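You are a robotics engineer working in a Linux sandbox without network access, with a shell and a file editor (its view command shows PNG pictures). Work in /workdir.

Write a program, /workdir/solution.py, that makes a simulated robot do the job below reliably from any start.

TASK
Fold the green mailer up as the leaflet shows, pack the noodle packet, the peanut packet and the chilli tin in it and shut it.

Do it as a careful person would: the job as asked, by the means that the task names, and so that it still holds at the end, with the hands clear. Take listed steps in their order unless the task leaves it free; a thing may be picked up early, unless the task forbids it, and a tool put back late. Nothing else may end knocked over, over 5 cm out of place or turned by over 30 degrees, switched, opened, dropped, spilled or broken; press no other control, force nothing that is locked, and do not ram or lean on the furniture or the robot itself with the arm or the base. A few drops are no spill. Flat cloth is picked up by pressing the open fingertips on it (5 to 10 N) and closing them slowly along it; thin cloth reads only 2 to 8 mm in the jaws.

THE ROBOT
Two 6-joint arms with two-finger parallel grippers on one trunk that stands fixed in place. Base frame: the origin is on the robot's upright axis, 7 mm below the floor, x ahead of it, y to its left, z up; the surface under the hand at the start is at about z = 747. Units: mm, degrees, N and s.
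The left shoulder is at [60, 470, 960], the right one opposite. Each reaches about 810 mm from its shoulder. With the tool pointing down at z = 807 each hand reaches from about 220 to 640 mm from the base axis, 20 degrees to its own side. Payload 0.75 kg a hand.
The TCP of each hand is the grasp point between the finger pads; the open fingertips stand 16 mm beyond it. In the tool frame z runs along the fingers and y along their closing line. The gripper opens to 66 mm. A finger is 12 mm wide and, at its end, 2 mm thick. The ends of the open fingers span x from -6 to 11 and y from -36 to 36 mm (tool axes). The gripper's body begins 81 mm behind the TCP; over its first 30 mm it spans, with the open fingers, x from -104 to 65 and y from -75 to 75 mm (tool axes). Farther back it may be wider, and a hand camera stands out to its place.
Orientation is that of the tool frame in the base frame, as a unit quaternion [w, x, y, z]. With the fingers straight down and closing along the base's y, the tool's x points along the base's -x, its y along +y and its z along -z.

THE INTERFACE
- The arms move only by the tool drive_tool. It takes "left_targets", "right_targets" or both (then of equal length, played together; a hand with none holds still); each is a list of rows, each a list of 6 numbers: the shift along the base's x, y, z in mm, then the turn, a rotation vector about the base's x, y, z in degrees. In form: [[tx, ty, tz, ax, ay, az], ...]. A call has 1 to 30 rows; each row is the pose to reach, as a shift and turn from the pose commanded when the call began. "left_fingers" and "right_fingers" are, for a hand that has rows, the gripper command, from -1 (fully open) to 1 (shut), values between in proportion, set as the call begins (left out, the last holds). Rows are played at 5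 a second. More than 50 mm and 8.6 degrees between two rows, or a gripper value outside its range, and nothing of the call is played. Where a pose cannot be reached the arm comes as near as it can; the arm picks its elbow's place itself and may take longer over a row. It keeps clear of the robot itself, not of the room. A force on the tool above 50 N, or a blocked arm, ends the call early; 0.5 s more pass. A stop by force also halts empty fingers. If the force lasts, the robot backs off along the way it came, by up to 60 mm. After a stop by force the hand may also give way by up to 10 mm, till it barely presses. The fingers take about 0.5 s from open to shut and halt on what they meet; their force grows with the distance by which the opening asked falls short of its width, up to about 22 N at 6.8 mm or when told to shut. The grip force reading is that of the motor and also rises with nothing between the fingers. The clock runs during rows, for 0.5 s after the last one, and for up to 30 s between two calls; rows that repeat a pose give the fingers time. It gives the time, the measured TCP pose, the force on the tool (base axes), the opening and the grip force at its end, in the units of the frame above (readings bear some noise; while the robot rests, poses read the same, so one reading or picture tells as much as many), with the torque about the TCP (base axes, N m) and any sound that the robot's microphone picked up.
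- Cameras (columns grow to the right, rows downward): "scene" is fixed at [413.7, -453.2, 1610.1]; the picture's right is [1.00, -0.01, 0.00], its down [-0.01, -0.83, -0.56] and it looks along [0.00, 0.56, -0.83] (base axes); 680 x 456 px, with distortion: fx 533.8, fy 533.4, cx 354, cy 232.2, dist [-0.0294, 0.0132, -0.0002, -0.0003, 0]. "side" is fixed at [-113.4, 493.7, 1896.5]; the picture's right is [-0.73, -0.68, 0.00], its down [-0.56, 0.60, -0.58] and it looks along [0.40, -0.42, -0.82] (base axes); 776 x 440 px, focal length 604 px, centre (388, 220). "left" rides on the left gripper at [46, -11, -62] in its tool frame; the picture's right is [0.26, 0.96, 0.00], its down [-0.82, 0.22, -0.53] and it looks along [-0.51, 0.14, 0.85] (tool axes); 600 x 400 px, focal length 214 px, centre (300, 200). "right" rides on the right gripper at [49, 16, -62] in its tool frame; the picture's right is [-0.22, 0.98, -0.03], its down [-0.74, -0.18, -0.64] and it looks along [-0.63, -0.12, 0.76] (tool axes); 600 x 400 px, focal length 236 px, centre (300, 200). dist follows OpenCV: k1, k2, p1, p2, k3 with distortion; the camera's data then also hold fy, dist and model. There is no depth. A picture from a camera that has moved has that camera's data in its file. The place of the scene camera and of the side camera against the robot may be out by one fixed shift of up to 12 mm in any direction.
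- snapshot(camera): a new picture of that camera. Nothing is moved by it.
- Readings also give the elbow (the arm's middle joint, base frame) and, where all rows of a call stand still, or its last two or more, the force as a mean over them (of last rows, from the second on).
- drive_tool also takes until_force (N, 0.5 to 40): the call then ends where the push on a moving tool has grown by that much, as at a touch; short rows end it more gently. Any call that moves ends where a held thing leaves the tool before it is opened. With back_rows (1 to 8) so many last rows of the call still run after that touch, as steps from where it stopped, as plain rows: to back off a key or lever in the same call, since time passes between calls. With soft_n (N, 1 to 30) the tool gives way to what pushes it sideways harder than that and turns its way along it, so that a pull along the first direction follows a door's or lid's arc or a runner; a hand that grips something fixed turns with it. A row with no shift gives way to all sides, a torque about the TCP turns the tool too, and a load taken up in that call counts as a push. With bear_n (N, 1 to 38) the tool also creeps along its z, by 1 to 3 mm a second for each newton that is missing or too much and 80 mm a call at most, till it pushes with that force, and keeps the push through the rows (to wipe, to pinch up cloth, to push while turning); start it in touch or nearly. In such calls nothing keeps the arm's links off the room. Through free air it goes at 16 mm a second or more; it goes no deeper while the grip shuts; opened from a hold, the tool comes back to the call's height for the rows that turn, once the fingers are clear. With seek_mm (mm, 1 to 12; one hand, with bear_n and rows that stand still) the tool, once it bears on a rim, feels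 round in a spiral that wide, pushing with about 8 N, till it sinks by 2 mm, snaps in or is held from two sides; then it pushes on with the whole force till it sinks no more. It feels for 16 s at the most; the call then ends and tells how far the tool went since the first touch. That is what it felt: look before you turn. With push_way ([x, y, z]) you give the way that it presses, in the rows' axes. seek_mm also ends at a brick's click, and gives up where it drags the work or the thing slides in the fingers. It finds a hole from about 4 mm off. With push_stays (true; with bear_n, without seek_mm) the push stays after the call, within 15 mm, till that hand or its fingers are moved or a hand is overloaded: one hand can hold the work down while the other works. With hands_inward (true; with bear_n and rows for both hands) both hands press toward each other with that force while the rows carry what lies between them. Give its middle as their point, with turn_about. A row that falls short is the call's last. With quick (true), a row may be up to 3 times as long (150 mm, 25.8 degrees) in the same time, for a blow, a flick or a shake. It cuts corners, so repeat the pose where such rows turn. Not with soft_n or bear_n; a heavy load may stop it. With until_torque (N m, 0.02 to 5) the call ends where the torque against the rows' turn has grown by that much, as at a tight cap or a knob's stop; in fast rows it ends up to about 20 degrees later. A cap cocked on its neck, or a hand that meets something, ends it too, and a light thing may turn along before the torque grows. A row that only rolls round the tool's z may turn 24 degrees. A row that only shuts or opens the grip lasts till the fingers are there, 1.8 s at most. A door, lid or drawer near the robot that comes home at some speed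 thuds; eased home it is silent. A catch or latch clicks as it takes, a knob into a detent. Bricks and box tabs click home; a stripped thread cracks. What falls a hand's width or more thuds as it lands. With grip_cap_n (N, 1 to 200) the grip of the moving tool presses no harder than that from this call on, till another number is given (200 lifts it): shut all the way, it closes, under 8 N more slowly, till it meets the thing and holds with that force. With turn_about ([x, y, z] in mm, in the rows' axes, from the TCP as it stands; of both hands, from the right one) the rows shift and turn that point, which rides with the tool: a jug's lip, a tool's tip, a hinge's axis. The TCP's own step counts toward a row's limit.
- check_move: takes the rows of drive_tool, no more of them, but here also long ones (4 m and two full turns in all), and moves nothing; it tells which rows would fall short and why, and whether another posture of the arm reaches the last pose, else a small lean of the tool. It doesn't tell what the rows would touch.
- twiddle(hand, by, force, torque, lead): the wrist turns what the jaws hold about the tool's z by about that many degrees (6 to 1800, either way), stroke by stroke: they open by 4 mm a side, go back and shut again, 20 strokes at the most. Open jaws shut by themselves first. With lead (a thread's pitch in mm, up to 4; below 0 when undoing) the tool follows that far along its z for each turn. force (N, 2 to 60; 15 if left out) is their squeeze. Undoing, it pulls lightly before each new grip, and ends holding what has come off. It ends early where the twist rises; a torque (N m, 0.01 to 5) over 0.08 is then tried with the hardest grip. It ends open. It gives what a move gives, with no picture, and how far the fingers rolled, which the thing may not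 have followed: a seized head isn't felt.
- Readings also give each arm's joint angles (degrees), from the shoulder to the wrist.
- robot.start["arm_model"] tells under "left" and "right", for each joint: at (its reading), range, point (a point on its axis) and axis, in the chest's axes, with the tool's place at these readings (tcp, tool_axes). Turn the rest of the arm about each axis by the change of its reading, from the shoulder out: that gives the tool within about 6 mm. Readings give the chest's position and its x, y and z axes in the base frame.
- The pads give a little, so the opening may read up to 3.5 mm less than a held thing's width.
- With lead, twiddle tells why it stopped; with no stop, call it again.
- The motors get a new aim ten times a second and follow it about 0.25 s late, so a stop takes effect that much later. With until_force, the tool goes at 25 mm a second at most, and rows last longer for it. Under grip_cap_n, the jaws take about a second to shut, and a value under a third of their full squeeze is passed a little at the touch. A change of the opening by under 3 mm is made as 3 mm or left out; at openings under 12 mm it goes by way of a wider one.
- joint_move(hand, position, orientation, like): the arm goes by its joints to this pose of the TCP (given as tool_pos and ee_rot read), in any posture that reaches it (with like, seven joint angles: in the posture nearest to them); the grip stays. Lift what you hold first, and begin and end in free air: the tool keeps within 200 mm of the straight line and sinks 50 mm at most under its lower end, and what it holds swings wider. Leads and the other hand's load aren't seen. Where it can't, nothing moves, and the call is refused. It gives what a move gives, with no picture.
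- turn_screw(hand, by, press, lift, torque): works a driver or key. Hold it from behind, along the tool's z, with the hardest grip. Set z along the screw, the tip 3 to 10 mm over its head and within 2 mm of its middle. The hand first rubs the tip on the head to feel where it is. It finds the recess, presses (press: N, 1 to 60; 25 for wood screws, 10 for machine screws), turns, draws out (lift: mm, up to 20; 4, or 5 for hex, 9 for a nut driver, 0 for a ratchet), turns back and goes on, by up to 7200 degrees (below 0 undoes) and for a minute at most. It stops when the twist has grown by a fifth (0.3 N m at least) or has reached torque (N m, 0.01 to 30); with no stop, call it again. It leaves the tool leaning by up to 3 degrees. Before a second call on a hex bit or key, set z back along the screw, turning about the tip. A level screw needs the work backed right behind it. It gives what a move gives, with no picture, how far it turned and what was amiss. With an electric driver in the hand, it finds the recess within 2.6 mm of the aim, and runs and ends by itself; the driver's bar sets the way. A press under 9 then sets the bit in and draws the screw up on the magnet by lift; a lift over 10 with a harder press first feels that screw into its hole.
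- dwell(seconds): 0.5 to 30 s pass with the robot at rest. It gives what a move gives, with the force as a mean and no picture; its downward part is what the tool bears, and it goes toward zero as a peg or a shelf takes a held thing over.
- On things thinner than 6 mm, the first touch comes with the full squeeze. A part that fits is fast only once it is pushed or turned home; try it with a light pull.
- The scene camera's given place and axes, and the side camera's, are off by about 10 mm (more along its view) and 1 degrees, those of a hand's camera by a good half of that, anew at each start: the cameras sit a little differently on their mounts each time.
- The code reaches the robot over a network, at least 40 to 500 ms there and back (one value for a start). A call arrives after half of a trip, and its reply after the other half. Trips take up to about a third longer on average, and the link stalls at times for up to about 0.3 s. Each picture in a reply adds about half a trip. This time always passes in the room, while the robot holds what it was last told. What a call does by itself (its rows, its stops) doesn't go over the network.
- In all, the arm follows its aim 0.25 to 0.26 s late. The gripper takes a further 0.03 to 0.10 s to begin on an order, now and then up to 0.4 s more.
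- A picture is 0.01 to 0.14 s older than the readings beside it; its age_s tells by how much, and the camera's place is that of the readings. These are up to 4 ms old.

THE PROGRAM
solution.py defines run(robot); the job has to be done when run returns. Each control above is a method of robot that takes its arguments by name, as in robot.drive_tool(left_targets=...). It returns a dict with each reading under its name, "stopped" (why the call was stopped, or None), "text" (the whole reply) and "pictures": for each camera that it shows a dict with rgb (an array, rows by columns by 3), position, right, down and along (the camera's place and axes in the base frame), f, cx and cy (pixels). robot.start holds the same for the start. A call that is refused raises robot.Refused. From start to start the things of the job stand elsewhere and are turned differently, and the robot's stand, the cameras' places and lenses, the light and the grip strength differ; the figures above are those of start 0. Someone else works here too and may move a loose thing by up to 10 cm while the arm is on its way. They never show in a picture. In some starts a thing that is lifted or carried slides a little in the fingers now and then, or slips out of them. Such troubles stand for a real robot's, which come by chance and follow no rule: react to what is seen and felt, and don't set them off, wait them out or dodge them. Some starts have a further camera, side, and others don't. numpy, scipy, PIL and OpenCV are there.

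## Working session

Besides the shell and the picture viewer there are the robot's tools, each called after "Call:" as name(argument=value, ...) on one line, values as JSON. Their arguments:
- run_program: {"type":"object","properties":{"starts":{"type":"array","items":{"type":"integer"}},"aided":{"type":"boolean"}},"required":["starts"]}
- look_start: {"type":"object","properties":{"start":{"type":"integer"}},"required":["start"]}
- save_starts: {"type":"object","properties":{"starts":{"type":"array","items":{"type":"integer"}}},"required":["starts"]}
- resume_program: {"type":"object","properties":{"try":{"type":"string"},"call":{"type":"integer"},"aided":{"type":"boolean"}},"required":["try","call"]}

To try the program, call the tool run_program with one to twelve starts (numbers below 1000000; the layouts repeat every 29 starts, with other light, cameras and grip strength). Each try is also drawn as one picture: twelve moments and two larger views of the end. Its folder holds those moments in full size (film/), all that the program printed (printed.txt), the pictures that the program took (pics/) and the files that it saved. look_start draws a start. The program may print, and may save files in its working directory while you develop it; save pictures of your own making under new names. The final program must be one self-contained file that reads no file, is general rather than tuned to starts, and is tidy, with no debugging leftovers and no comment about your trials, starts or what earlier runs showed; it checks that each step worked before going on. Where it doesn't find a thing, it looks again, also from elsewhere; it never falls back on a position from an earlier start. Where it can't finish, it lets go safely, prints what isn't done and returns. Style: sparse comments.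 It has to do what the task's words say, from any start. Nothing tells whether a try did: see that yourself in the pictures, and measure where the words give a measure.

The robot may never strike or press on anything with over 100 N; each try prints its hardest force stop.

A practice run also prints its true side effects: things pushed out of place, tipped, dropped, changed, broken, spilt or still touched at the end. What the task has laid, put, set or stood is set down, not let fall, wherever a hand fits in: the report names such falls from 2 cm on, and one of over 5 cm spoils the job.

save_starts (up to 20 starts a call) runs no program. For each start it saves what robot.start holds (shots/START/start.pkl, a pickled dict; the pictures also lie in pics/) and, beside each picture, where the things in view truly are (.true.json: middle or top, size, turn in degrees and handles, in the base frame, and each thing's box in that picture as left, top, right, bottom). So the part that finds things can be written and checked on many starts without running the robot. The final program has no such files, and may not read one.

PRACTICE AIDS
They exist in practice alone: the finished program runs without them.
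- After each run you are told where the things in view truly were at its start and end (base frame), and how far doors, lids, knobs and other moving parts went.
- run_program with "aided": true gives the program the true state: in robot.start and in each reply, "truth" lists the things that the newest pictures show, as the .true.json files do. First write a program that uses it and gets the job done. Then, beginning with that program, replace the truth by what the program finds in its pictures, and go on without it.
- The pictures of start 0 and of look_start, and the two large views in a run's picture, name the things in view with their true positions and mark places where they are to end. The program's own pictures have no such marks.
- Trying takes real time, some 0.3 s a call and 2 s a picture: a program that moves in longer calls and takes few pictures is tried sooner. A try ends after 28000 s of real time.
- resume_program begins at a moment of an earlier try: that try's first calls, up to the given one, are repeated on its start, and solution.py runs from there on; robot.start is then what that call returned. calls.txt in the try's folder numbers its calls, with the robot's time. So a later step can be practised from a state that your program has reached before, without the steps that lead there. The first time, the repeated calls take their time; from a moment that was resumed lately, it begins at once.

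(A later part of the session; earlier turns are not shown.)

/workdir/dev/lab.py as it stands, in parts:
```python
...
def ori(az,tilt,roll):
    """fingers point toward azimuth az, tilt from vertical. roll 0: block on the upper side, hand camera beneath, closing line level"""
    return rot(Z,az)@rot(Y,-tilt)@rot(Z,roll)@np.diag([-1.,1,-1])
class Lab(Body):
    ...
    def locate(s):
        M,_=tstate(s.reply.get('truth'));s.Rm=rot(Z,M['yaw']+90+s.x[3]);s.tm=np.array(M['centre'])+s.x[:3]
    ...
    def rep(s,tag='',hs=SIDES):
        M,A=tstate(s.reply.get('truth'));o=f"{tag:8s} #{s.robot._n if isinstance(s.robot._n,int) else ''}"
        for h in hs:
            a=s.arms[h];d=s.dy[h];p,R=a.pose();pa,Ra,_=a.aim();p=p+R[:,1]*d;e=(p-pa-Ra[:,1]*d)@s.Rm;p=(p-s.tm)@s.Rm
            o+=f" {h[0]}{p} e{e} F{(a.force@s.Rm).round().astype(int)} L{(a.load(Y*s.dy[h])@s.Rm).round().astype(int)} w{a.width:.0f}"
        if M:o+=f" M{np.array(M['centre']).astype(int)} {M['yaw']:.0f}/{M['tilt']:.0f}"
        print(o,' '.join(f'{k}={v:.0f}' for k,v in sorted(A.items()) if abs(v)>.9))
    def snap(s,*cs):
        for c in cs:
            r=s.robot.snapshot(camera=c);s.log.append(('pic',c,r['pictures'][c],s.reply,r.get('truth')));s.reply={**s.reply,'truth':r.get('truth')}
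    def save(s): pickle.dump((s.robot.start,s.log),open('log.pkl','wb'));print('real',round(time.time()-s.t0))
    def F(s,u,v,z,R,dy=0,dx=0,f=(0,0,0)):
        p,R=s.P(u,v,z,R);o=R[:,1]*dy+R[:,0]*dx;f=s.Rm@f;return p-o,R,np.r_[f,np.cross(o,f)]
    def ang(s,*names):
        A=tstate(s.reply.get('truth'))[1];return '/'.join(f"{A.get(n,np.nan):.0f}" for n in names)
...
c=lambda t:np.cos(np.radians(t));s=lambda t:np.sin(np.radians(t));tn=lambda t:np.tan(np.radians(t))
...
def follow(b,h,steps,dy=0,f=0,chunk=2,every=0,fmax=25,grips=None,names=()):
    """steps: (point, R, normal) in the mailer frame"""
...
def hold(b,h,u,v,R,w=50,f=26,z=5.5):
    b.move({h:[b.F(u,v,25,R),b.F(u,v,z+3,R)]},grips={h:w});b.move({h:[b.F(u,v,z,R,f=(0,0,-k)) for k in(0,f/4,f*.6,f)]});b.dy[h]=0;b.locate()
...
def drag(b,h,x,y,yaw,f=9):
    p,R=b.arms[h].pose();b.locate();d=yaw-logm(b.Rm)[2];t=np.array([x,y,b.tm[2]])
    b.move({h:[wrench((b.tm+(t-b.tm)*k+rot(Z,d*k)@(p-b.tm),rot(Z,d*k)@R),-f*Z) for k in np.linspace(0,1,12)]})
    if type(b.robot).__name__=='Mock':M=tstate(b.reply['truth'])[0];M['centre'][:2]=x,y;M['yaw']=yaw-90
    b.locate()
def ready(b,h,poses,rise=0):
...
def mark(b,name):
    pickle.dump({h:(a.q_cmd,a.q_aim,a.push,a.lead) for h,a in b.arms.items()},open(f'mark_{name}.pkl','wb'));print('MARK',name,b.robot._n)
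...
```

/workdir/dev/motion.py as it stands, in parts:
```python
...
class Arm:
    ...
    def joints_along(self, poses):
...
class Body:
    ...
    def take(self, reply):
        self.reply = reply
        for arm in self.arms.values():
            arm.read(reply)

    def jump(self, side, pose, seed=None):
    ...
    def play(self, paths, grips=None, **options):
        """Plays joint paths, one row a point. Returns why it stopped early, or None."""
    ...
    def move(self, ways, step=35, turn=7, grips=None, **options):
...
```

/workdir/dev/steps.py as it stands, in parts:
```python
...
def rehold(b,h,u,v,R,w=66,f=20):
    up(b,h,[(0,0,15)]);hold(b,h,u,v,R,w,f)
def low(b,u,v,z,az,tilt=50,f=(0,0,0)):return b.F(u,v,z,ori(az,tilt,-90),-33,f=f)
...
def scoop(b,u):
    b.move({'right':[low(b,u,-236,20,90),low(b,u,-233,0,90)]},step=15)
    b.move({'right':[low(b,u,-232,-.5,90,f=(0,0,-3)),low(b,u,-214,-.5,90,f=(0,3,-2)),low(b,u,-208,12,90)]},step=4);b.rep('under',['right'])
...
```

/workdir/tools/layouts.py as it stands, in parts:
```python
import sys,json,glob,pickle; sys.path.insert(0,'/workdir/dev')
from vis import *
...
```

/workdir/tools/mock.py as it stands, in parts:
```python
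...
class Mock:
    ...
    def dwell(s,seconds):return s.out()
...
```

```bash
cd /workdir && cat >> dev/steps.py <<'EOF'
def need(b,name,lo):
    if type(b.robot).__name__!='Mock' and not float(b.ang(name))>=lo:b.save();raise SystemExit(f'abort {name} {b.ang(name)}')
def free_strip(b,h='right',cap=4):
    a=b.arms[h];sg=1 if h=='left' else -1;b.dy[h]=-33;N=1.5*cap
    def L(t,N=0,D=0,dr=4):
        e=sg*V*c(t)+Z*s(t);return low(b,*(sg*V*(134.6+dr)+90*e),-90*sg,10,-N*e-D*Z)
    def go(S,**k):b.play({h:a.joints_along([L(*x) for x in S])},**k);b.rep('prise',[h])
    b.move({h:[L(6),L(1.5),L(0,0,1),L(0,0,3)]},step=8,grips={h:66})
    go([(0,2,D) for D in (3,2,1,1,1,3,6,9,12,12)],grips={h:20},grip_cap_n=2)
    go([(0,N,D) for D in (12,10,8,6,4,3,2)]+[(t,N) for t in(0,.5,1,2,3,5,7,10,13,16,19,22,25,28,30,30,30,30,30,30,30)],grips={h:20},grip_cap_n=cap)
    go([(30,0),(28,0,0,12)],grips={h:66},grip_cap_n=200);b.locate()
EOF
cat > solution.py <<'EOF'
import sys; sys.path.insert(0,'/workdir/dev')
from steps import *
def run(robot):
    b=Lab(robot);P=b.P;F=b.F;a=b.arms['right'];l=b.arms['left'];R=['right']
    H=ori(-80,43,0)
    b.jump('left',F(15,20,50,H));hold(b,'left',15,20,H,66,9);drag(b,'left',405,-100,5)
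    rehold(b,'left',0,68,H,50)
    ready(b,'right',[low(b,0,-240,40,90,10),low(b,0,-230,0,90),low(b,-35,-205,14,45),low(b,-102,-40,4,45)]);b.snap('right')
    free_strip(b);scoop(b,-20);need(b,'outerR',2)
    b.move({'right':[low(b,-20,-190,50,90)]+[low(b,-20,-190,50,90)]*10+[low(b,-20,-208,8,90)]},step=15);b.rep('set',R)
    rehold(b,'left',0,125,H);mark(b,'door')
    for w in((-35,-205,14,45),(-42,-128,14,45),(-92,-112,14,45),(-102,-70,12,45,45),(-102,-40,4,45,45)):
        b.move({'right':[low(b,*w)]},step=10);b.rep('slide',R)
    b.snap('right');rehold(b,'left',5,68,H,50)
    def fw(t,r=46,f=0):return low(b,-56.5-r*c(t)-1.6*s(t),-40,r*s(t)-1.6*c(t),45,45,f=(f*s(t),0,f*c(t)))
    for t,w in((40,0),(40,1),(40,2),(40,4),(80,0),(80,1),(80,2),(80,4),(80,8)):
        b.move({'right':[fw(k) for k in np.linspace(t*.3,t,5)]+[fw(t)]*(5*w)});x=b.ang('front');need(b,'front',10)
        b.move({'right':[fw(k) for k in np.linspace(t,t*.2,5)[1:]]});print(t,w,x,b.ang('front'),end=' | ')
    print();rehold(b,'left',0,165,H)
    follow(b,'right',[(np.array([-56.5-46*c(t)-1.6*s(t),-40,46*s(t)-1.6*c(t)]),ori(45,45,-90),np.array([s(t),0,c(t)])) for t in list(range(40,151,10))+[150]*4],-33,0,names=['front'])
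    b.take(robot.dwell(seconds=4));b.rep('f150',R);b.snap('scene')
    b.move({'right':[fw(t) for t in range(140,59,-10)]});b.rep('frest',R);mark(b,'front')
    b.move({'right':[low(b,-110,-60,90,45,45)]});ready(b,'right',[low(b,20,-240,40,90),low(b,35,-205,14,135),low(b,42,-128,14,135),low(b,84,-118,4,95)]);b.locate();scoop(b,20)
    for w in((35,-205,14,135),(42,-128,14,135),(80,-122,12,110),(84,-118,4,95)):
        b.move({'right':[low(b,*w)]},step=10);b.rep('slide',R)
    b.snap('right');mark(b,'back')
    b.save()
EOF
./mk
```

```text
Traceback (most recent call last):
  File "/workdir/tools/mock.py", line 35, in <module>
    with contextlib.redirect_stdout(io.StringIO()): runpy.run_path('/workdir/solution.py')['run'](m)
                                                    ~~~~~~~~~~~~~~~~~~~~~~~~~~~~~~~~~~~~~~~~~~~~~^^^
  File "/workdir/dev/motion.py", line 125, in jump
    raise Stuck(f"the {side} hand does not reach {np.round(pose[0])}")
motion.Stuck: the right hand does not reach [ 406. -397.  911.]
```

Call:
run_program(starts=[0], aided=true)

```text
start 0: the program crashed; ended at 14 s after 8 calls; force stops 0; side effects: kit box is still touched; picture: runs/034_start0/film.png
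truly, at the start (base frame, mm): green mailer middle [368.0, -96.0, 749.0], turned -99.0 degrees; noodle packet middle [299.0, 245.0, 764.0], turned 94.0 degrees; green mailer inside top [372.0, -96.0, 750.0], turned -99.0 degrees; peanut packet middle [365.0, 238.0, 764.0], turned 97.0 degrees; chilli tin middle [504.0, 223.0, 764.0], turned 102.0 degrees; small goods board middle [394.0, 239.0, 751.0], turned -87.0 degrees; green mailer front wall middle [282.0, -81.0, 749.0], turned to 0.0 degrees (shut 90.0, open 0.0); green mailer left front ear middle [302.0, 32.0, 749.0], turned to -0.0 degrees (shut 90.0, open 0.0); green mailer left inner wall middle [400.0, 96.0, 749.0], turned to 0.0 degrees (shut 90.0, open 0.0); green mailer left outer wall middle [389.0, 28.0, 749.0], turned to -0.0 degrees (shut 90.0, open 0.0); green mailer left wall top middle [394.0, 62.0, 749.0], turned to 0.0 degrees (shut 90.0, open 0.0); green mailer right front ear middle [264.0, -195.0, 749.0], turned to -0.0 degrees (shut 90.0, open 0.0); green mailer right outer wall middle [348.0, -219.0, 749.0], turned to -0.0 degrees (shut 90.0, open 0.0); green mailer back wall middle [455.0, -110.0, 749.0], turned to -0.0 degrees (shut 90.0, open 0.0); green mailer left back ear middle [472.0, 3.0, 749.0], turned to 0.0 degrees (shut 90.0, open 0.0); green mailer right wall top middle [342.0, -253.0, 749.0], turned to 0.0 degrees (shut 90.0, open 0.0)
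truly, at the end (base frame, mm): green mailer middle [397.0, -101.0, 749.0], turned -86.0 degrees; noodle packet middle [299.0, 245.0, 764.0], turned 94.0 degrees; green mailer inside top [401.0, -101.0, 750.0], turned -86.0 degrees; peanut packet middle [365.0, 238.0, 764.0], turned 97.0 degrees; chilli tin middle [504.0, 223.0, 764.0], turned 102.0 degrees; green mailer left outer wall middle [388.0, 24.0, 749.0], turned to 0.0 degrees (shut 90.0, open 0.0); green mailer left wall top middle [386.0, 58.0, 749.0], turned to -0.0 degrees (shut 90.0, open 0.0); green mailer left back ear middle [475.0, 20.0, 749.0], turned to 0.0 degrees (shut 90.0, open 0.0); green mailer left front ear middle [302.0, 7.0, 749.0], turned to 0.0 degrees (shut 90.0, open 0.0); green mailer back wall middle [485.0, -95.0, 749.0], turned to -0.0 degrees (shut 90.0, open 0.0); green mailer front wall middle [310.0, -108.0, 749.0], turned to 0.0 degrees (shut 90.0, open 0.0); green mailer left inner wall middle [383.0, 93.0, 749.0], turned to -0.0 degrees (shut 90.0, open 0.0); green mailer left lid wing middle [564.0, 17.0, 749.0], turned to 0.0 degrees (shut 90.0, open 0.0); green mailer lid middle [571.0, -88.0, 749.0], turned to 0.0 degrees (shut 90.0, open 0.0); green mailer right outer wall middle [406.0, -226.0, 749.0], turned to 0.0 degrees (shut 90.0, open 0.0); green mailer right back ear middle [492.0, -209.0, 749.0], turned to 0.0 degrees (shut 90.0, open 0.0)
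truly, parts that move: green mailer front wall turns from 90 (shut) to 0 (open) degrees: 0 at the start, 0 to 0 on the way, 0 at the end; green mailer left front ear turns from 90 (shut) to 0 (open) degrees: -0 at the start, -0 to -0 on the way, 0 at the end; green mailer left inner wall turns from 90 (shut) to 0 (open) degrees: 0 at the start, 0 to 0 on the way, -0 at the end; green mailer left outer wall turns from 90 (shut) to 0 (open) degrees: -0 at the start, -0 to -0 on the way, 0 at the end; green mailer left wall top turns from 90 (shut) to 0 (open) degrees: 0 at the start, 0 to 0 on the way, -0 at the end; green mailer right front ear turns from 90 (shut) to 0 (open) degrees: -0 at the start, -0 to -0 on the way, 0 at the end; green mailer right outer wall turns from 90 (shut) to 0 (open) degrees: -0 at the start, -0 to 0.1 on the way, 0 at the end; green mailer back wall turns from 90 (shut) to 0 (open) degrees: -0 at the start, -0 to -0 on the way, -0 at the end
   ready right room -296 pitch 36
Traceback (most recent call last):
  File "solution.py", line 8, in run
    ready(b,'right',[low(b,0,-240,40,90,10),low(b,0,-230,0,90),low(b,-35,-205,14,45),low(b,-102,-40,4,45)]);b.snap('right')
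    ~~~~~^^^^^^^^^^^^^^^^^^^^^^^^^^^^^^^^^^^^^^^^^^^^^^^^^^^^^^^^^^^^^^^^^^^^^^^^^^^^^^^^^^^^^^^^^^^^^^^^^^
  File "/workdir/dev/lab.py", line 89, in ready
    q=np.r_[qp[:3],q[3:]];b.jump(h,a.tip_at(q),q)
                          ~~~~~~^^^^^^^^^^^^^^^^^
  File "/workdir/dev/motion.py", line 125, in jump
    raise Stuck(f"the {side} hand does not reach {np.round(pose[0])}")
motion.Stuck: the right hand does not reach [ 411. -397.  912.]
```

```bash
cd /workdir && sed -i 's/low(b,-102,-40,4,45)\]/low(b,-102,-60,4,60)]/; s/(-92,-112,14,45),(-102,-70,12,45,45),(-102,-40,4,45,45)/(-92,-112,14,50),(-102,-70,12,55,45),(-102,-60,4,55,45)/; s/,-40,r\*s(t)-1.6\*c(t),45,45/,-60,r*s(t)-1.6*c(t),55-t*.1,45/; s/-1.6\*s(t),-40,46\*s(t)-1.6\*c(t)\]),ori(45,45/-1.6*s(t),-60,46*s(t)-1.6*c(t)]),ori(55-t*.1,45/; s/low(b,-110,-60,90,45,45)/low(b,-110,-70,90,65,45)/' solution.py; ./mk
```

```text
ok 70
```

Call:
run_program(starts=[0], aided=true)

```text
start 0: the program crashed; ended at 50 s after 28 calls; force stops 1, the hardest at 57 N; side effects: kit box is still touched; picture: runs/035_start0/film.png
truly, at the start (base frame, mm): green mailer middle [368.0, -96.0, 749.0], turned -99.0 degrees; noodle packet middle [299.0, 245.0, 764.0], turned 94.0 degrees; green mailer inside top [372.0, -96.0, 750.0], turned -99.0 degrees; peanut packet middle [365.0, 238.0, 764.0], turned 97.0 degrees; chilli tin middle [504.0, 223.0, 764.0], turned 102.0 degrees; small goods board middle [394.0, 239.0, 751.0], turned -87.0 degrees; green mailer front wall middle [282.0, -81.0, 749.0], turned to 0.0 degrees (shut 90.0, open 0.0); green mailer left front ear middle [302.0, 32.0, 749.0], turned to -0.0 degrees (shut 90.0, open 0.0); green mailer left inner wall middle [400.0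, 96.0, 749.0], turned to 0.0 degrees (shut 90.0, open 0.0); green mailer left outer wall middle [389.0, 28.0, 749.0], turned to -0.0 degrees (shut 90.0, open 0.0); green mailer left wall top middle [394.0, 62.0, 749.0], turned to 0.0 degrees (shut 90.0, open 0.0); green mailer right front ear middle [264.0, -195.0, 749.0], turned to -0.0 degrees (shut 90.0, open 0.0); green mailer right outer wall middle [348.0, -219.0, 749.0], turned to -0.0 degrees (shut 90.0, open 0.0); green mailer back wall middle [455.0, -110.0, 749.0], turned to -0.0 degrees (shut 90.0, open 0.0); green mailer left back ear middle [472.0, 3.0, 749.0], turned to 0.0 degrees (shut 90.0, open 0.0); green mailer right wall top middle [342.0, -253.0, 749.0], turned to 0.0 degrees (shut 90.0, open 0.0)
truly, at the end (base frame, mm): green mailer middle [387.0, -59.0, 749.0], turned -101.0 degrees; noodle packet middle [299.0, 245.0, 764.0], turned 94.0 degrees; green mailer inside top [391.0, -60.0, 750.0], turned -101.0 degrees; peanut packet middle [365.0, 238.0, 764.0], turned 97.0 degrees; chilli tin middle [504.0, 223.0, 764.0], turned 102.0 degrees; green mailer right front ear middle [280.0, -155.0, 749.0], turned to 1.1 degrees (shut 90.0, open 0.0); green mailer right wall top middle [356.0, -215.0, 758.0], turned to 12.0 degrees (shut 90.0, open 0.0); green mailer right outer wall middle [363.0, -181.0, 753.0], turned to 7.6 degrees (shut 90.0, open 0.0); green mailer right inner wall middle [350.0, -245.0, 773.0], turned to 5.9 degrees (shut 90.0, open 0.0); green mailer left outer wall middle [411.0, 64.0, 749.0], turned to 0.6 degrees (shut 90.0, open 0.0); green mailer back wall middle [474.0, -76.0, 749.0], turned to -0.0 degrees (shut 90.0, open 0.0); green mailer left back ear middle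 [494.0, 37.0, 749.0], turned to 1.4 degrees (shut 90.0, open 0.0); green mailer front wall middle [301.0, -42.0, 749.0], turned to 0.0 degrees (shut 90.0, open 0.0); green mailer left wall top middle [418.0, 98.0, 749.0], turned to 0.4 degrees (shut 90.0, open 0.0); green mailer left front ear middle [325.0, 71.0, 749.0], turned to 1.4 degrees (shut 90.0, open 0.0); green mailer right back ear middle [450.0, -188.0, 749.0], turned to 0.0 degrees (shut 90.0, open 0.0)
truly, parts that move: green mailer front wall turns from 90 (shut) to 0 (open) degrees: 0 at the start, -0.1 to 0 on the way, 0 at the end; green mailer left front ear turns from 90 (shut) to 0 (open) degrees: -0 at the start, -0 to 5.4 on the way, 1.4 at the end; green mailer left inner wall turns from 90 (shut) to 0 (open) degrees: 0 at the start, 0 to 0.1 on the way, 0.1 at the end; green mailer left outer wall turns from 90 (shut) to 0 (open) degrees: -0 at the start, -0 to 5.8 on the way, 0.6 at the end; green mailer left wall top turns from 90 (shut) to 0 (open) degrees: 0 at the start, 0 to 0.4 on the way, 0.4 at the end; green mailer right front ear turns from 90 (shut) to 0 (open) degrees: -0 at the start, -1.6 to 11.4 on the way, 1.1 at the end; green mailer right outer wall turns from 90 (shut) to 0 (open) degrees: -0 at the start, -0 to 24.3 on the way, 7.6 at the end; green mailer back wall turns from 90 (shut) to 0 (open) degrees: -0 at the start, -0 to -0 on the way, -0 at the end
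prise    #12 r[  -1.7 -232.4   -2.7] e[-1.7 -3.8 -2.8] F[ 1 -4 20] L[-1  3 -7] w49 M[ 397 -101  749] -86/0 
prise    #13 r[  -0.3 -215.2   46.4] e[-0.4  1.3  1.4] F[ 0 -6  1] L[ 2  6 -5] w39 M[ 398 -100  749] -86/0 innerR=19 topR=30
prise    #14 r[   0.2 -225.8   42.3] e[0.2 0.3 0.1] F[ 7  3 -4] L[-2 -1  2] w66 M[ 398 -100  749] -86/0 innerR=4 topR=10
under    #16 r[ -21.6 -207.7   12.2] e[-1.6  0.3  0.1] F[ 6  0 -6] L[ 2  0 -1] w66 M[ 398 -100  749] -86/0 innerR=6 outerR=2 topR=12
set      #17 r[ -20.5 -208.3    8.8] e[-0.5 -0.3  0.8] F[-5  1  4] L[0 0 0] w66 M[ 398 -100  749] -86/0 innerR=6 outerR=3 topR=12
MARK door 20
slide    #21 r[ -34.9 -204.    14.6] e[0.1 1.  0.5] F[ 4  0 -7] L[  7   3 -11] w66 M[395 -98 749] -86/0 innerR=6 outerR=4 topR=13
slide    #22 r[ -41.4 -134.4   11.3] e[ 0.5 -6.4 -2.8] F[-5 -8  3] L[0 3 2] w66 M[396 -97 756] -85/4 bearL=4 fearL=4 innerR=6 outerL=4 outerR=9 topR=12
slide    #23 r[ -81.1 -121.    16.5] e[10.9 -9.   2.5] F[ 7 -4 -6] L[-3  6 -3] w66 M[375 -96 758] -93/6 bearL=5 fearL=5 fearR=-2 innerR=6 outerL=6 outerR=9 topR=12
slide    #24 r[-103.9  -91.2    1.9] e[ -1.9 -21.2 -10.2] F[ -9 -18   5] L[ 6 16 -7] w66 M[369 -81 749] -101/0 bearL=1 fearL=1 fearR=11 innerR=6 outerR=24 topR=12
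  ! {'stopped': 'stopped in row 2 (right hand): the force on the tool passed its limit at 57 N (the readings are from after the stop); the commanded pose is now the measured one'}
slide    #25 r[-102.5  -89.     0.5] e[-0.  0.  0.] F[-2 -1 -1] L[0 0 0] w65 M[369 -80 751] -102/1 bearL=1 fearL=1 fearR=5 innerR=6 outerL=1 outerR=20 topR=14
Traceback (most recent call last):
  File "solution.py", line 17, in run
    b.move({'right':[fw(k) for k in np.linspace(t*.3,t,5)]+[fw(t)]*(5*w)});x=b.ang('front');need(b,'front',10)
    ~~~~~~^^^^^^^^^^^^^^^^^^^^^^^^^^^^^^^^^^^^^^^^^^^^^^^^^^^^^^^^^^^^^^^^
  File "/workdir/dev/motion.py", line 168, in move
    paths[s] = self.arms[s].joints_along(poses)
               ~~~~~~~~~~~~~~~~~~~~~~~~~^^^^^^^
  File "/workdir/dev/motion.py", line 86, in joints_along
    raise Stuck(f"the {self.side} hand does not reach {np.round(p)}")
motion.Stuck: the right hand does not reach [ 307. -146.  774.]
```

```bash
cd /workdir && ls && ls dev tools runs | head -80 && wc -l dev/*.py tools/*.py solution.py && cat mk
```

```text
dev
mk
pics
runs
shots
solution.py
start0
tools
view
dev:
__pycache__
geo.py
kin.py
lab.py
lib0.py
motion.py
steps.py
vis.py

runs:
003_start0
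004_start0
004_start12
005_start0
006_start0
007_start0
008_start0
009_start0
010_start0
011_start0
012_start0
013_start0
014_start0
015_start0
016_start0
017_start0
018_start0
019_start0
020_start0
021_start0
022_start0
023_start0
024_start0
025_start0
026_start0
027_start0
028_start0
029_start0
030_start0
031_start0
032_start0
033_start0
034_start0
035_start0

tools:
bundle0.py
calib1.py
calib2.py
grip.py
layouts.py
mock.py
montage.py
rect.py
sag.py
stiff.py
stiff2.py
   83 dev/geo.py
   85 dev/kin.py
  103 dev/lab.py
   44 dev/lib0.py
  169 dev/motion.py
   56 dev/steps.py
  145 dev/vis.py
   44 tools/bundle0.py
   43 tools/calib1.py
   34 tools/calib2.py
   14 tools/grip.py
   26 tools/layouts.py
   36 tools/mock.py
   17 tools/montage.py
   35 tools/rect.py
   24 tools/sag.py
   23 tools/stiff.py
   13 tools/stiff2.py
   27 solution.py
 1021 total
#!/bin/bash
python3 /workdir/tools/mock.py "$@" 2>&1 | cut -c1-200 > /tmp/mk.txt; head -4 /tmp/mk.txt; [ $(wc -l < /tmp/mk.txt) -gt 4 ] && tail -n +5 /tmp/mk.txt | tail -5; true
```

```bash
cd /workdir && cat dev/kin.py dev/motion.py
```

```text
import numpy as np
from scipy.spatial.transform import Rotation as Rot

JOINTS = [0, 1, 3, 4, 5, 6]


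def unit(v):
    v = np.asarray(v, float)
    return v / np.linalg.norm(v)


def rot(axis, deg):
    x, y, z = axis
    c, s = np.cos(np.radians(deg)), np.sin(np.radians(deg))
    k = 1 - c
    return np.array([[c + x * x * k, x * y * k - z * s, x * z * k + y * s],
                     [x * y * k + z * s, c + y * y * k, y * z * k - x * s],
                     [x * z * k - y * s, y * z * k + x * s, c + z * z * k]])


def expm(deg):
    n = np.linalg.norm(deg)
    return np.eye(3) if n < 1e-12 else rot(np.asarray(deg) / n, n)


def logm(R):
    return Rot.from_matrix(R).as_rotvec(degrees=True)


def from_quat(q):
    return Rot.from_quat([q[1], q[2], q[3], q[0]]).as_matrix()


def to_quat(R):
    x, y, z, w = Rot.from_matrix(R).as_quat()
    return [float(w), float(x), float(y), float(z)]


class Chain:
    def __init__(self, start, side):
        m = start["arm_model"][side]
        origin = np.array(start["chest position"])
        self.at = np.array(m["at"])[JOINTS]
        self.range = np.array(m["range"])[JOINTS]
        self.points = np.array(m["point"])[JOINTS] + origin
        self.axes = np.array([unit(m["axis"][j]) for j in JOINTS])
        self.tcp = np.array(m["tcp"]) + origin
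        self.R = Rot.from_matrix(np.array(m["tool_axes"]).T).as_matrix()
        tcp, self.R0, points, axes = self.fk(np.array([0, 0, 90.0, 0, 0, 0]), True)
        self.shoulder = points[1]
        self.upper, self.fore = points[2] - points[1], points[4] - points[2]
        self.hand = self.R0.T @ (tcp - points[4])
        self.signs = np.sign(axes[range(6), [2, 1, 1, 0, 1, 0]])

    def fk(self, q, full=False):
        R, t = np.eye(3), np.zeros(3)
        points, axes = [], []
        for p, a, d in zip(self.points, self.axes, q - self.at):
            points.append(R @ p + t)
            axes.append(R @ a)
            R = R @ rot(a, d)
            t = points[-1] - R @ p
        if full:
            return R @ self.tcp + t, R @ self.R, np.array(points), np.array(axes)
        return R @ self.tcp + t, R @ self.R

    def ik(self, p, R, near):
        """The joint angles nearest to `near`, and by how many degrees they stay inside their ranges."""
        w = p - R @ self.hand - self.shoulder
        a, b, c = np.linalg.norm(self.upper), np.linalg.norm(self.fore), np.linalg.norm(w)
        yaw = np.degrees(np.arctan2(w[1], w[0]))
        rise = np.arcsin(w[2] / c)
        upper = rise + np.arccos(min(1, (a * a + c * c - b * b) / (2 * a * c)))
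        fore = rise - np.arccos(min(1, (b * b + c * c - a * a) / (2 * b * c)))
        lift = np.degrees(np.arctan2(self.upper[2], self.upper[0]) - upper)
        pitch = np.degrees(np.arctan2(self.fore[2], self.fore[0]) - fore)
        M = (rot((0, 0, 1), yaw) @ rot((0, 1, 0), pitch)).T @ R @ self.R0.T
        best = None
        for s in (1, -1):
            wrist = np.degrees([np.arctan2(s * M[1, 0], -s * M[2, 0]), s * np.arccos(np.clip(M[0, 0], -1, 1)),
                                np.arctan2(s * M[0, 1], s * M[0, 2])])
            q = np.r_[yaw, lift, 90 + pitch - lift, wrist] * self.signs
            if best is None or np.abs(q - near).sum() < np.abs(best - near).sum():
                best = q
        return best, min((best - self.range[:, 0]).min(), (self.range[:, 1] - best).min(), a + b - c)
import numpy as np
from kin import *

X, Y, Z = np.eye(3)
SIDES = ("left", "right")
TIP = np.array([3.5, 0.0, 15.5])
STIFFNESS = np.array([70, 175, 240, 60, 135, 14]) * 1e3 * np.pi / 180


class Stuck(Exception):
    pass


def frame(along, closing):
    z = unit(along)
    y = unit(closing - z * (z @ closing))
    return np.c_[np.cross(y, z), y, z]


class Arm:
    """One arm with its joint offsets, sag and friction. Poses are those of the shut fingertips."""

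    def __init__(self, start, side):
        self.side = side
        self.chain = Chain(start, side)
        self.offset = np.zeros(6)
        self.friction = np.array([0.26, 0.66, 0.42, 0.2, 0.15, 0.35])
        self.weight = np.ones(6)
        self.samples = []
        self.drift = np.zeros(3)
        self.read(start)
        self.resync()
        self.q_cmd = self.q - self.sag(self.q)

    def read(self, reply):
        rough = np.array(reply[self.side + "_joint angles"])[JOINTS]
        self.tcp = np.array(reply[self.side + "_tool_pos"])
        p, _, points, axes = self.chain.fk(rough, True)
        J = np.cross(axes, p - points).T * np.pi / 180
        self.q = rough + J.T @ np.linalg.solve(J @ J.T + np.eye(3), self.tcp - p)
        self.width = reply[self.side + "_width"]
        self.force = np.array(reply[self.side + "_contact_force"])

    def resync(self):
        self.q_cmd = self.q.copy()
        self.q_aim = self.q.copy()
        self.push = np.zeros(6)
        self.lead = np.zeros(6)

    def sag(self, q):
        p, R, P, A = self.chain.fk(q, True)
        lever = np.cross([P[2] - P[1], P[4] - P[2], p - P[4], 100 * R[:, 0]], -1e-3 * Z) @ A.T
        gain = [[0, 3.6, 0, 0, 0, 0], [0, 1.45, 1.8, 0, 0, 0], [0, 0.9, 0.9, 2.6, 1.9, 0], [0, 0, 0, 0, 0, -1.8]]
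        return np.sum(lever * gain, 0) * self.weight

    def give(self, q, push):
        p, R, points, axes = self.chain.fk(q, True)
        return (np.cross(axes, p + R @ TIP - points) @ push[:3] + axes @ push[3:]) / STIFFNESS

    def load(self, at=np.zeros(3)):
        """The force with which the hand pushes, from how far the joints trail their aims."""
        p, R, points, axes = self.chain.fk(self.q, True)
        lever = np.cross(axes, p + R @ (TIP + at) - points) / STIFFNESS[:, None]
        trail = self.q_aim + self.give(self.q_aim, self.push) - self.q
        return np.linalg.lstsq(lever / self.friction[:, None], trail / self.friction, rcond=None)[0]

    def tip_at(self, q):
        p, R = self.chain.fk(q + self.offset)
        return p + R @ TIP, R

    def pose(self):
        return self.tip_at(self.q)

    def aim(self):
        return (*self.tip_at(self.q_aim), self.push)

    def solve(self, p, R, seed=None):
        q, room = self.chain.ik(p - R @ TIP, R, (self.q_aim if seed is None else seed) + self.offset)
        return q - self.offset, room

    def joints_along(self, poses):
        out, q = [], self.q_aim
        for p, R, push in poses:
            q, room = self.solve(p, R, q)
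            if room < 1.5:
                raise Stuck(f"the {self.side} hand does not reach {np.round(p)}")
            out.append((q, push))
        return out

    def commands(self, path):
        """Motor aims that lead each joint by its friction and hold it up against its sag."""
        out, lead = [], self.lead
        at = self.q_aim + self.give(self.q_aim, self.push) if self.push.any() else self.q
        for q, push in path:
            free = q + self.give(q, push)
            moves = np.abs(free - at) > 0.04
            lead, at = np.where(moves, np.sign(free - at), lead), np.where(moves, free, at)
            out.append((q, free - self.sag(q) + lead * self.friction, lead, push))
        return out


def between(a, b, step, turn):
    w = logm(b[1] @ a[1].T)
    n = int(max(1, np.ceil(np.linalg.norm(b[0] - a[0]) / step), np.ceil(np.linalg.norm(w) / turn)))
    fa, fb = (pose[2] if len(pose) > 2 else np.zeros(6) for pose in (a, b))
    return [(a[0] + (b[0] - a[0]) * k, expm(w * k) @ a[1], fa + (fb - fa) * k) for k in np.arange(1, n + 1) / n]


class Body:
    def __init__(self, robot, model=None):
        self.robot = robot
        self.reply = robot.start
        self.arms = {s: Arm({**robot.start, **(model or {})}, s) for s in SIDES}
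        self.sounds = []

    def take(self, reply):
        self.reply = reply
        for arm in self.arms.values():
            arm.read(reply)

    def jump(self, side, pose, seed=None):
        arm = self.arms[side]
        q, room = arm.solve(*pose[:2], seed)
        if room < 1.5:
            raise Stuck(f"the {side} hand does not reach {np.round(pose[0])}")
        q, q_cmd, lead, arm.push = arm.commands([(q, np.zeros(6))])[0]
        p, R = arm.chain.fk(q_cmd)
        self.take(self.robot.joint_move(hand=side, position=p.tolist(), orientation=to_quat(R), like=np.insert(q_cmd, 2, 0).tolist()))
        arm.q_aim, arm.q_cmd, arm.lead = q, q_cmd, lead

    def play(self, paths, grips=None, **options):
        """Plays joint paths, one row a point. Returns why it stopped early, or None."""
        count = max(len(p) for p in paths.values())
        plans = {s: self.arms[s].commands(list(p) + [p[-1]] * (count - len(p))) for s, p in paths.items()}
        rows = {s: [] for s in plans}
        last = {s: self.arms[s].chain.fk(self.arms[s].q_cmd) for s in plans}
        for i in range(count):
            poses = {s: self.arms[s].chain.fk(plans[s][i][1]) for s in plans}
            parts = {s: between(last[s], poses[s], 48, 8.4) for s in plans}
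            n = max(len(p) for p in parts.values())
            for s, part in parts.items():
                rows[s] += [(pose, plans[s][i]) for pose in part + [poses[s]] * (n - len(part))]
            last = poses
        origin = {s: self.arms[s].chain.fk(self.arms[s].q_cmd) for s in plans}
        for i in range(0, len(next(iter(rows.values()))), 30):
            args = dict(options)
            for s, (p0, R0, *_) in origin.items():
                args[s + "_targets"] = [np.r_[p - p0, logm(R @ R0.T)].tolist() for (p, R, *_), _ in rows[s][i:i + 30]]
                if grips and s in grips and i == 0:
                    args[s + "_fingers"] = float(np.clip(1 - grips[s] / 33, -1, 1))
            self.take(self.robot.drive_tool(**args))
            for s in plans:
                arm = self.arms[s]
                origin[s], (arm.q_aim, arm.q_cmd, arm.lead, arm.push) = rows[s][i:i + 30][-1]
            if self.reply["stopped"]:
                for s in plans:
                    self.arms[s].resync()
                return self.reply["stopped"]
        return None

    def move(self, ways, step=35, turn=7, grips=None, **options):
        paths = {}
        for s, way in ways.items():
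            poses, last = [], self.arms[s].aim()
            for pose in way:
                poses += between(last, pose, step, turn)
                last = pose
            paths[s] = self.arms[s].joints_along(poses)
        return self.play(paths, grips, **options)
```

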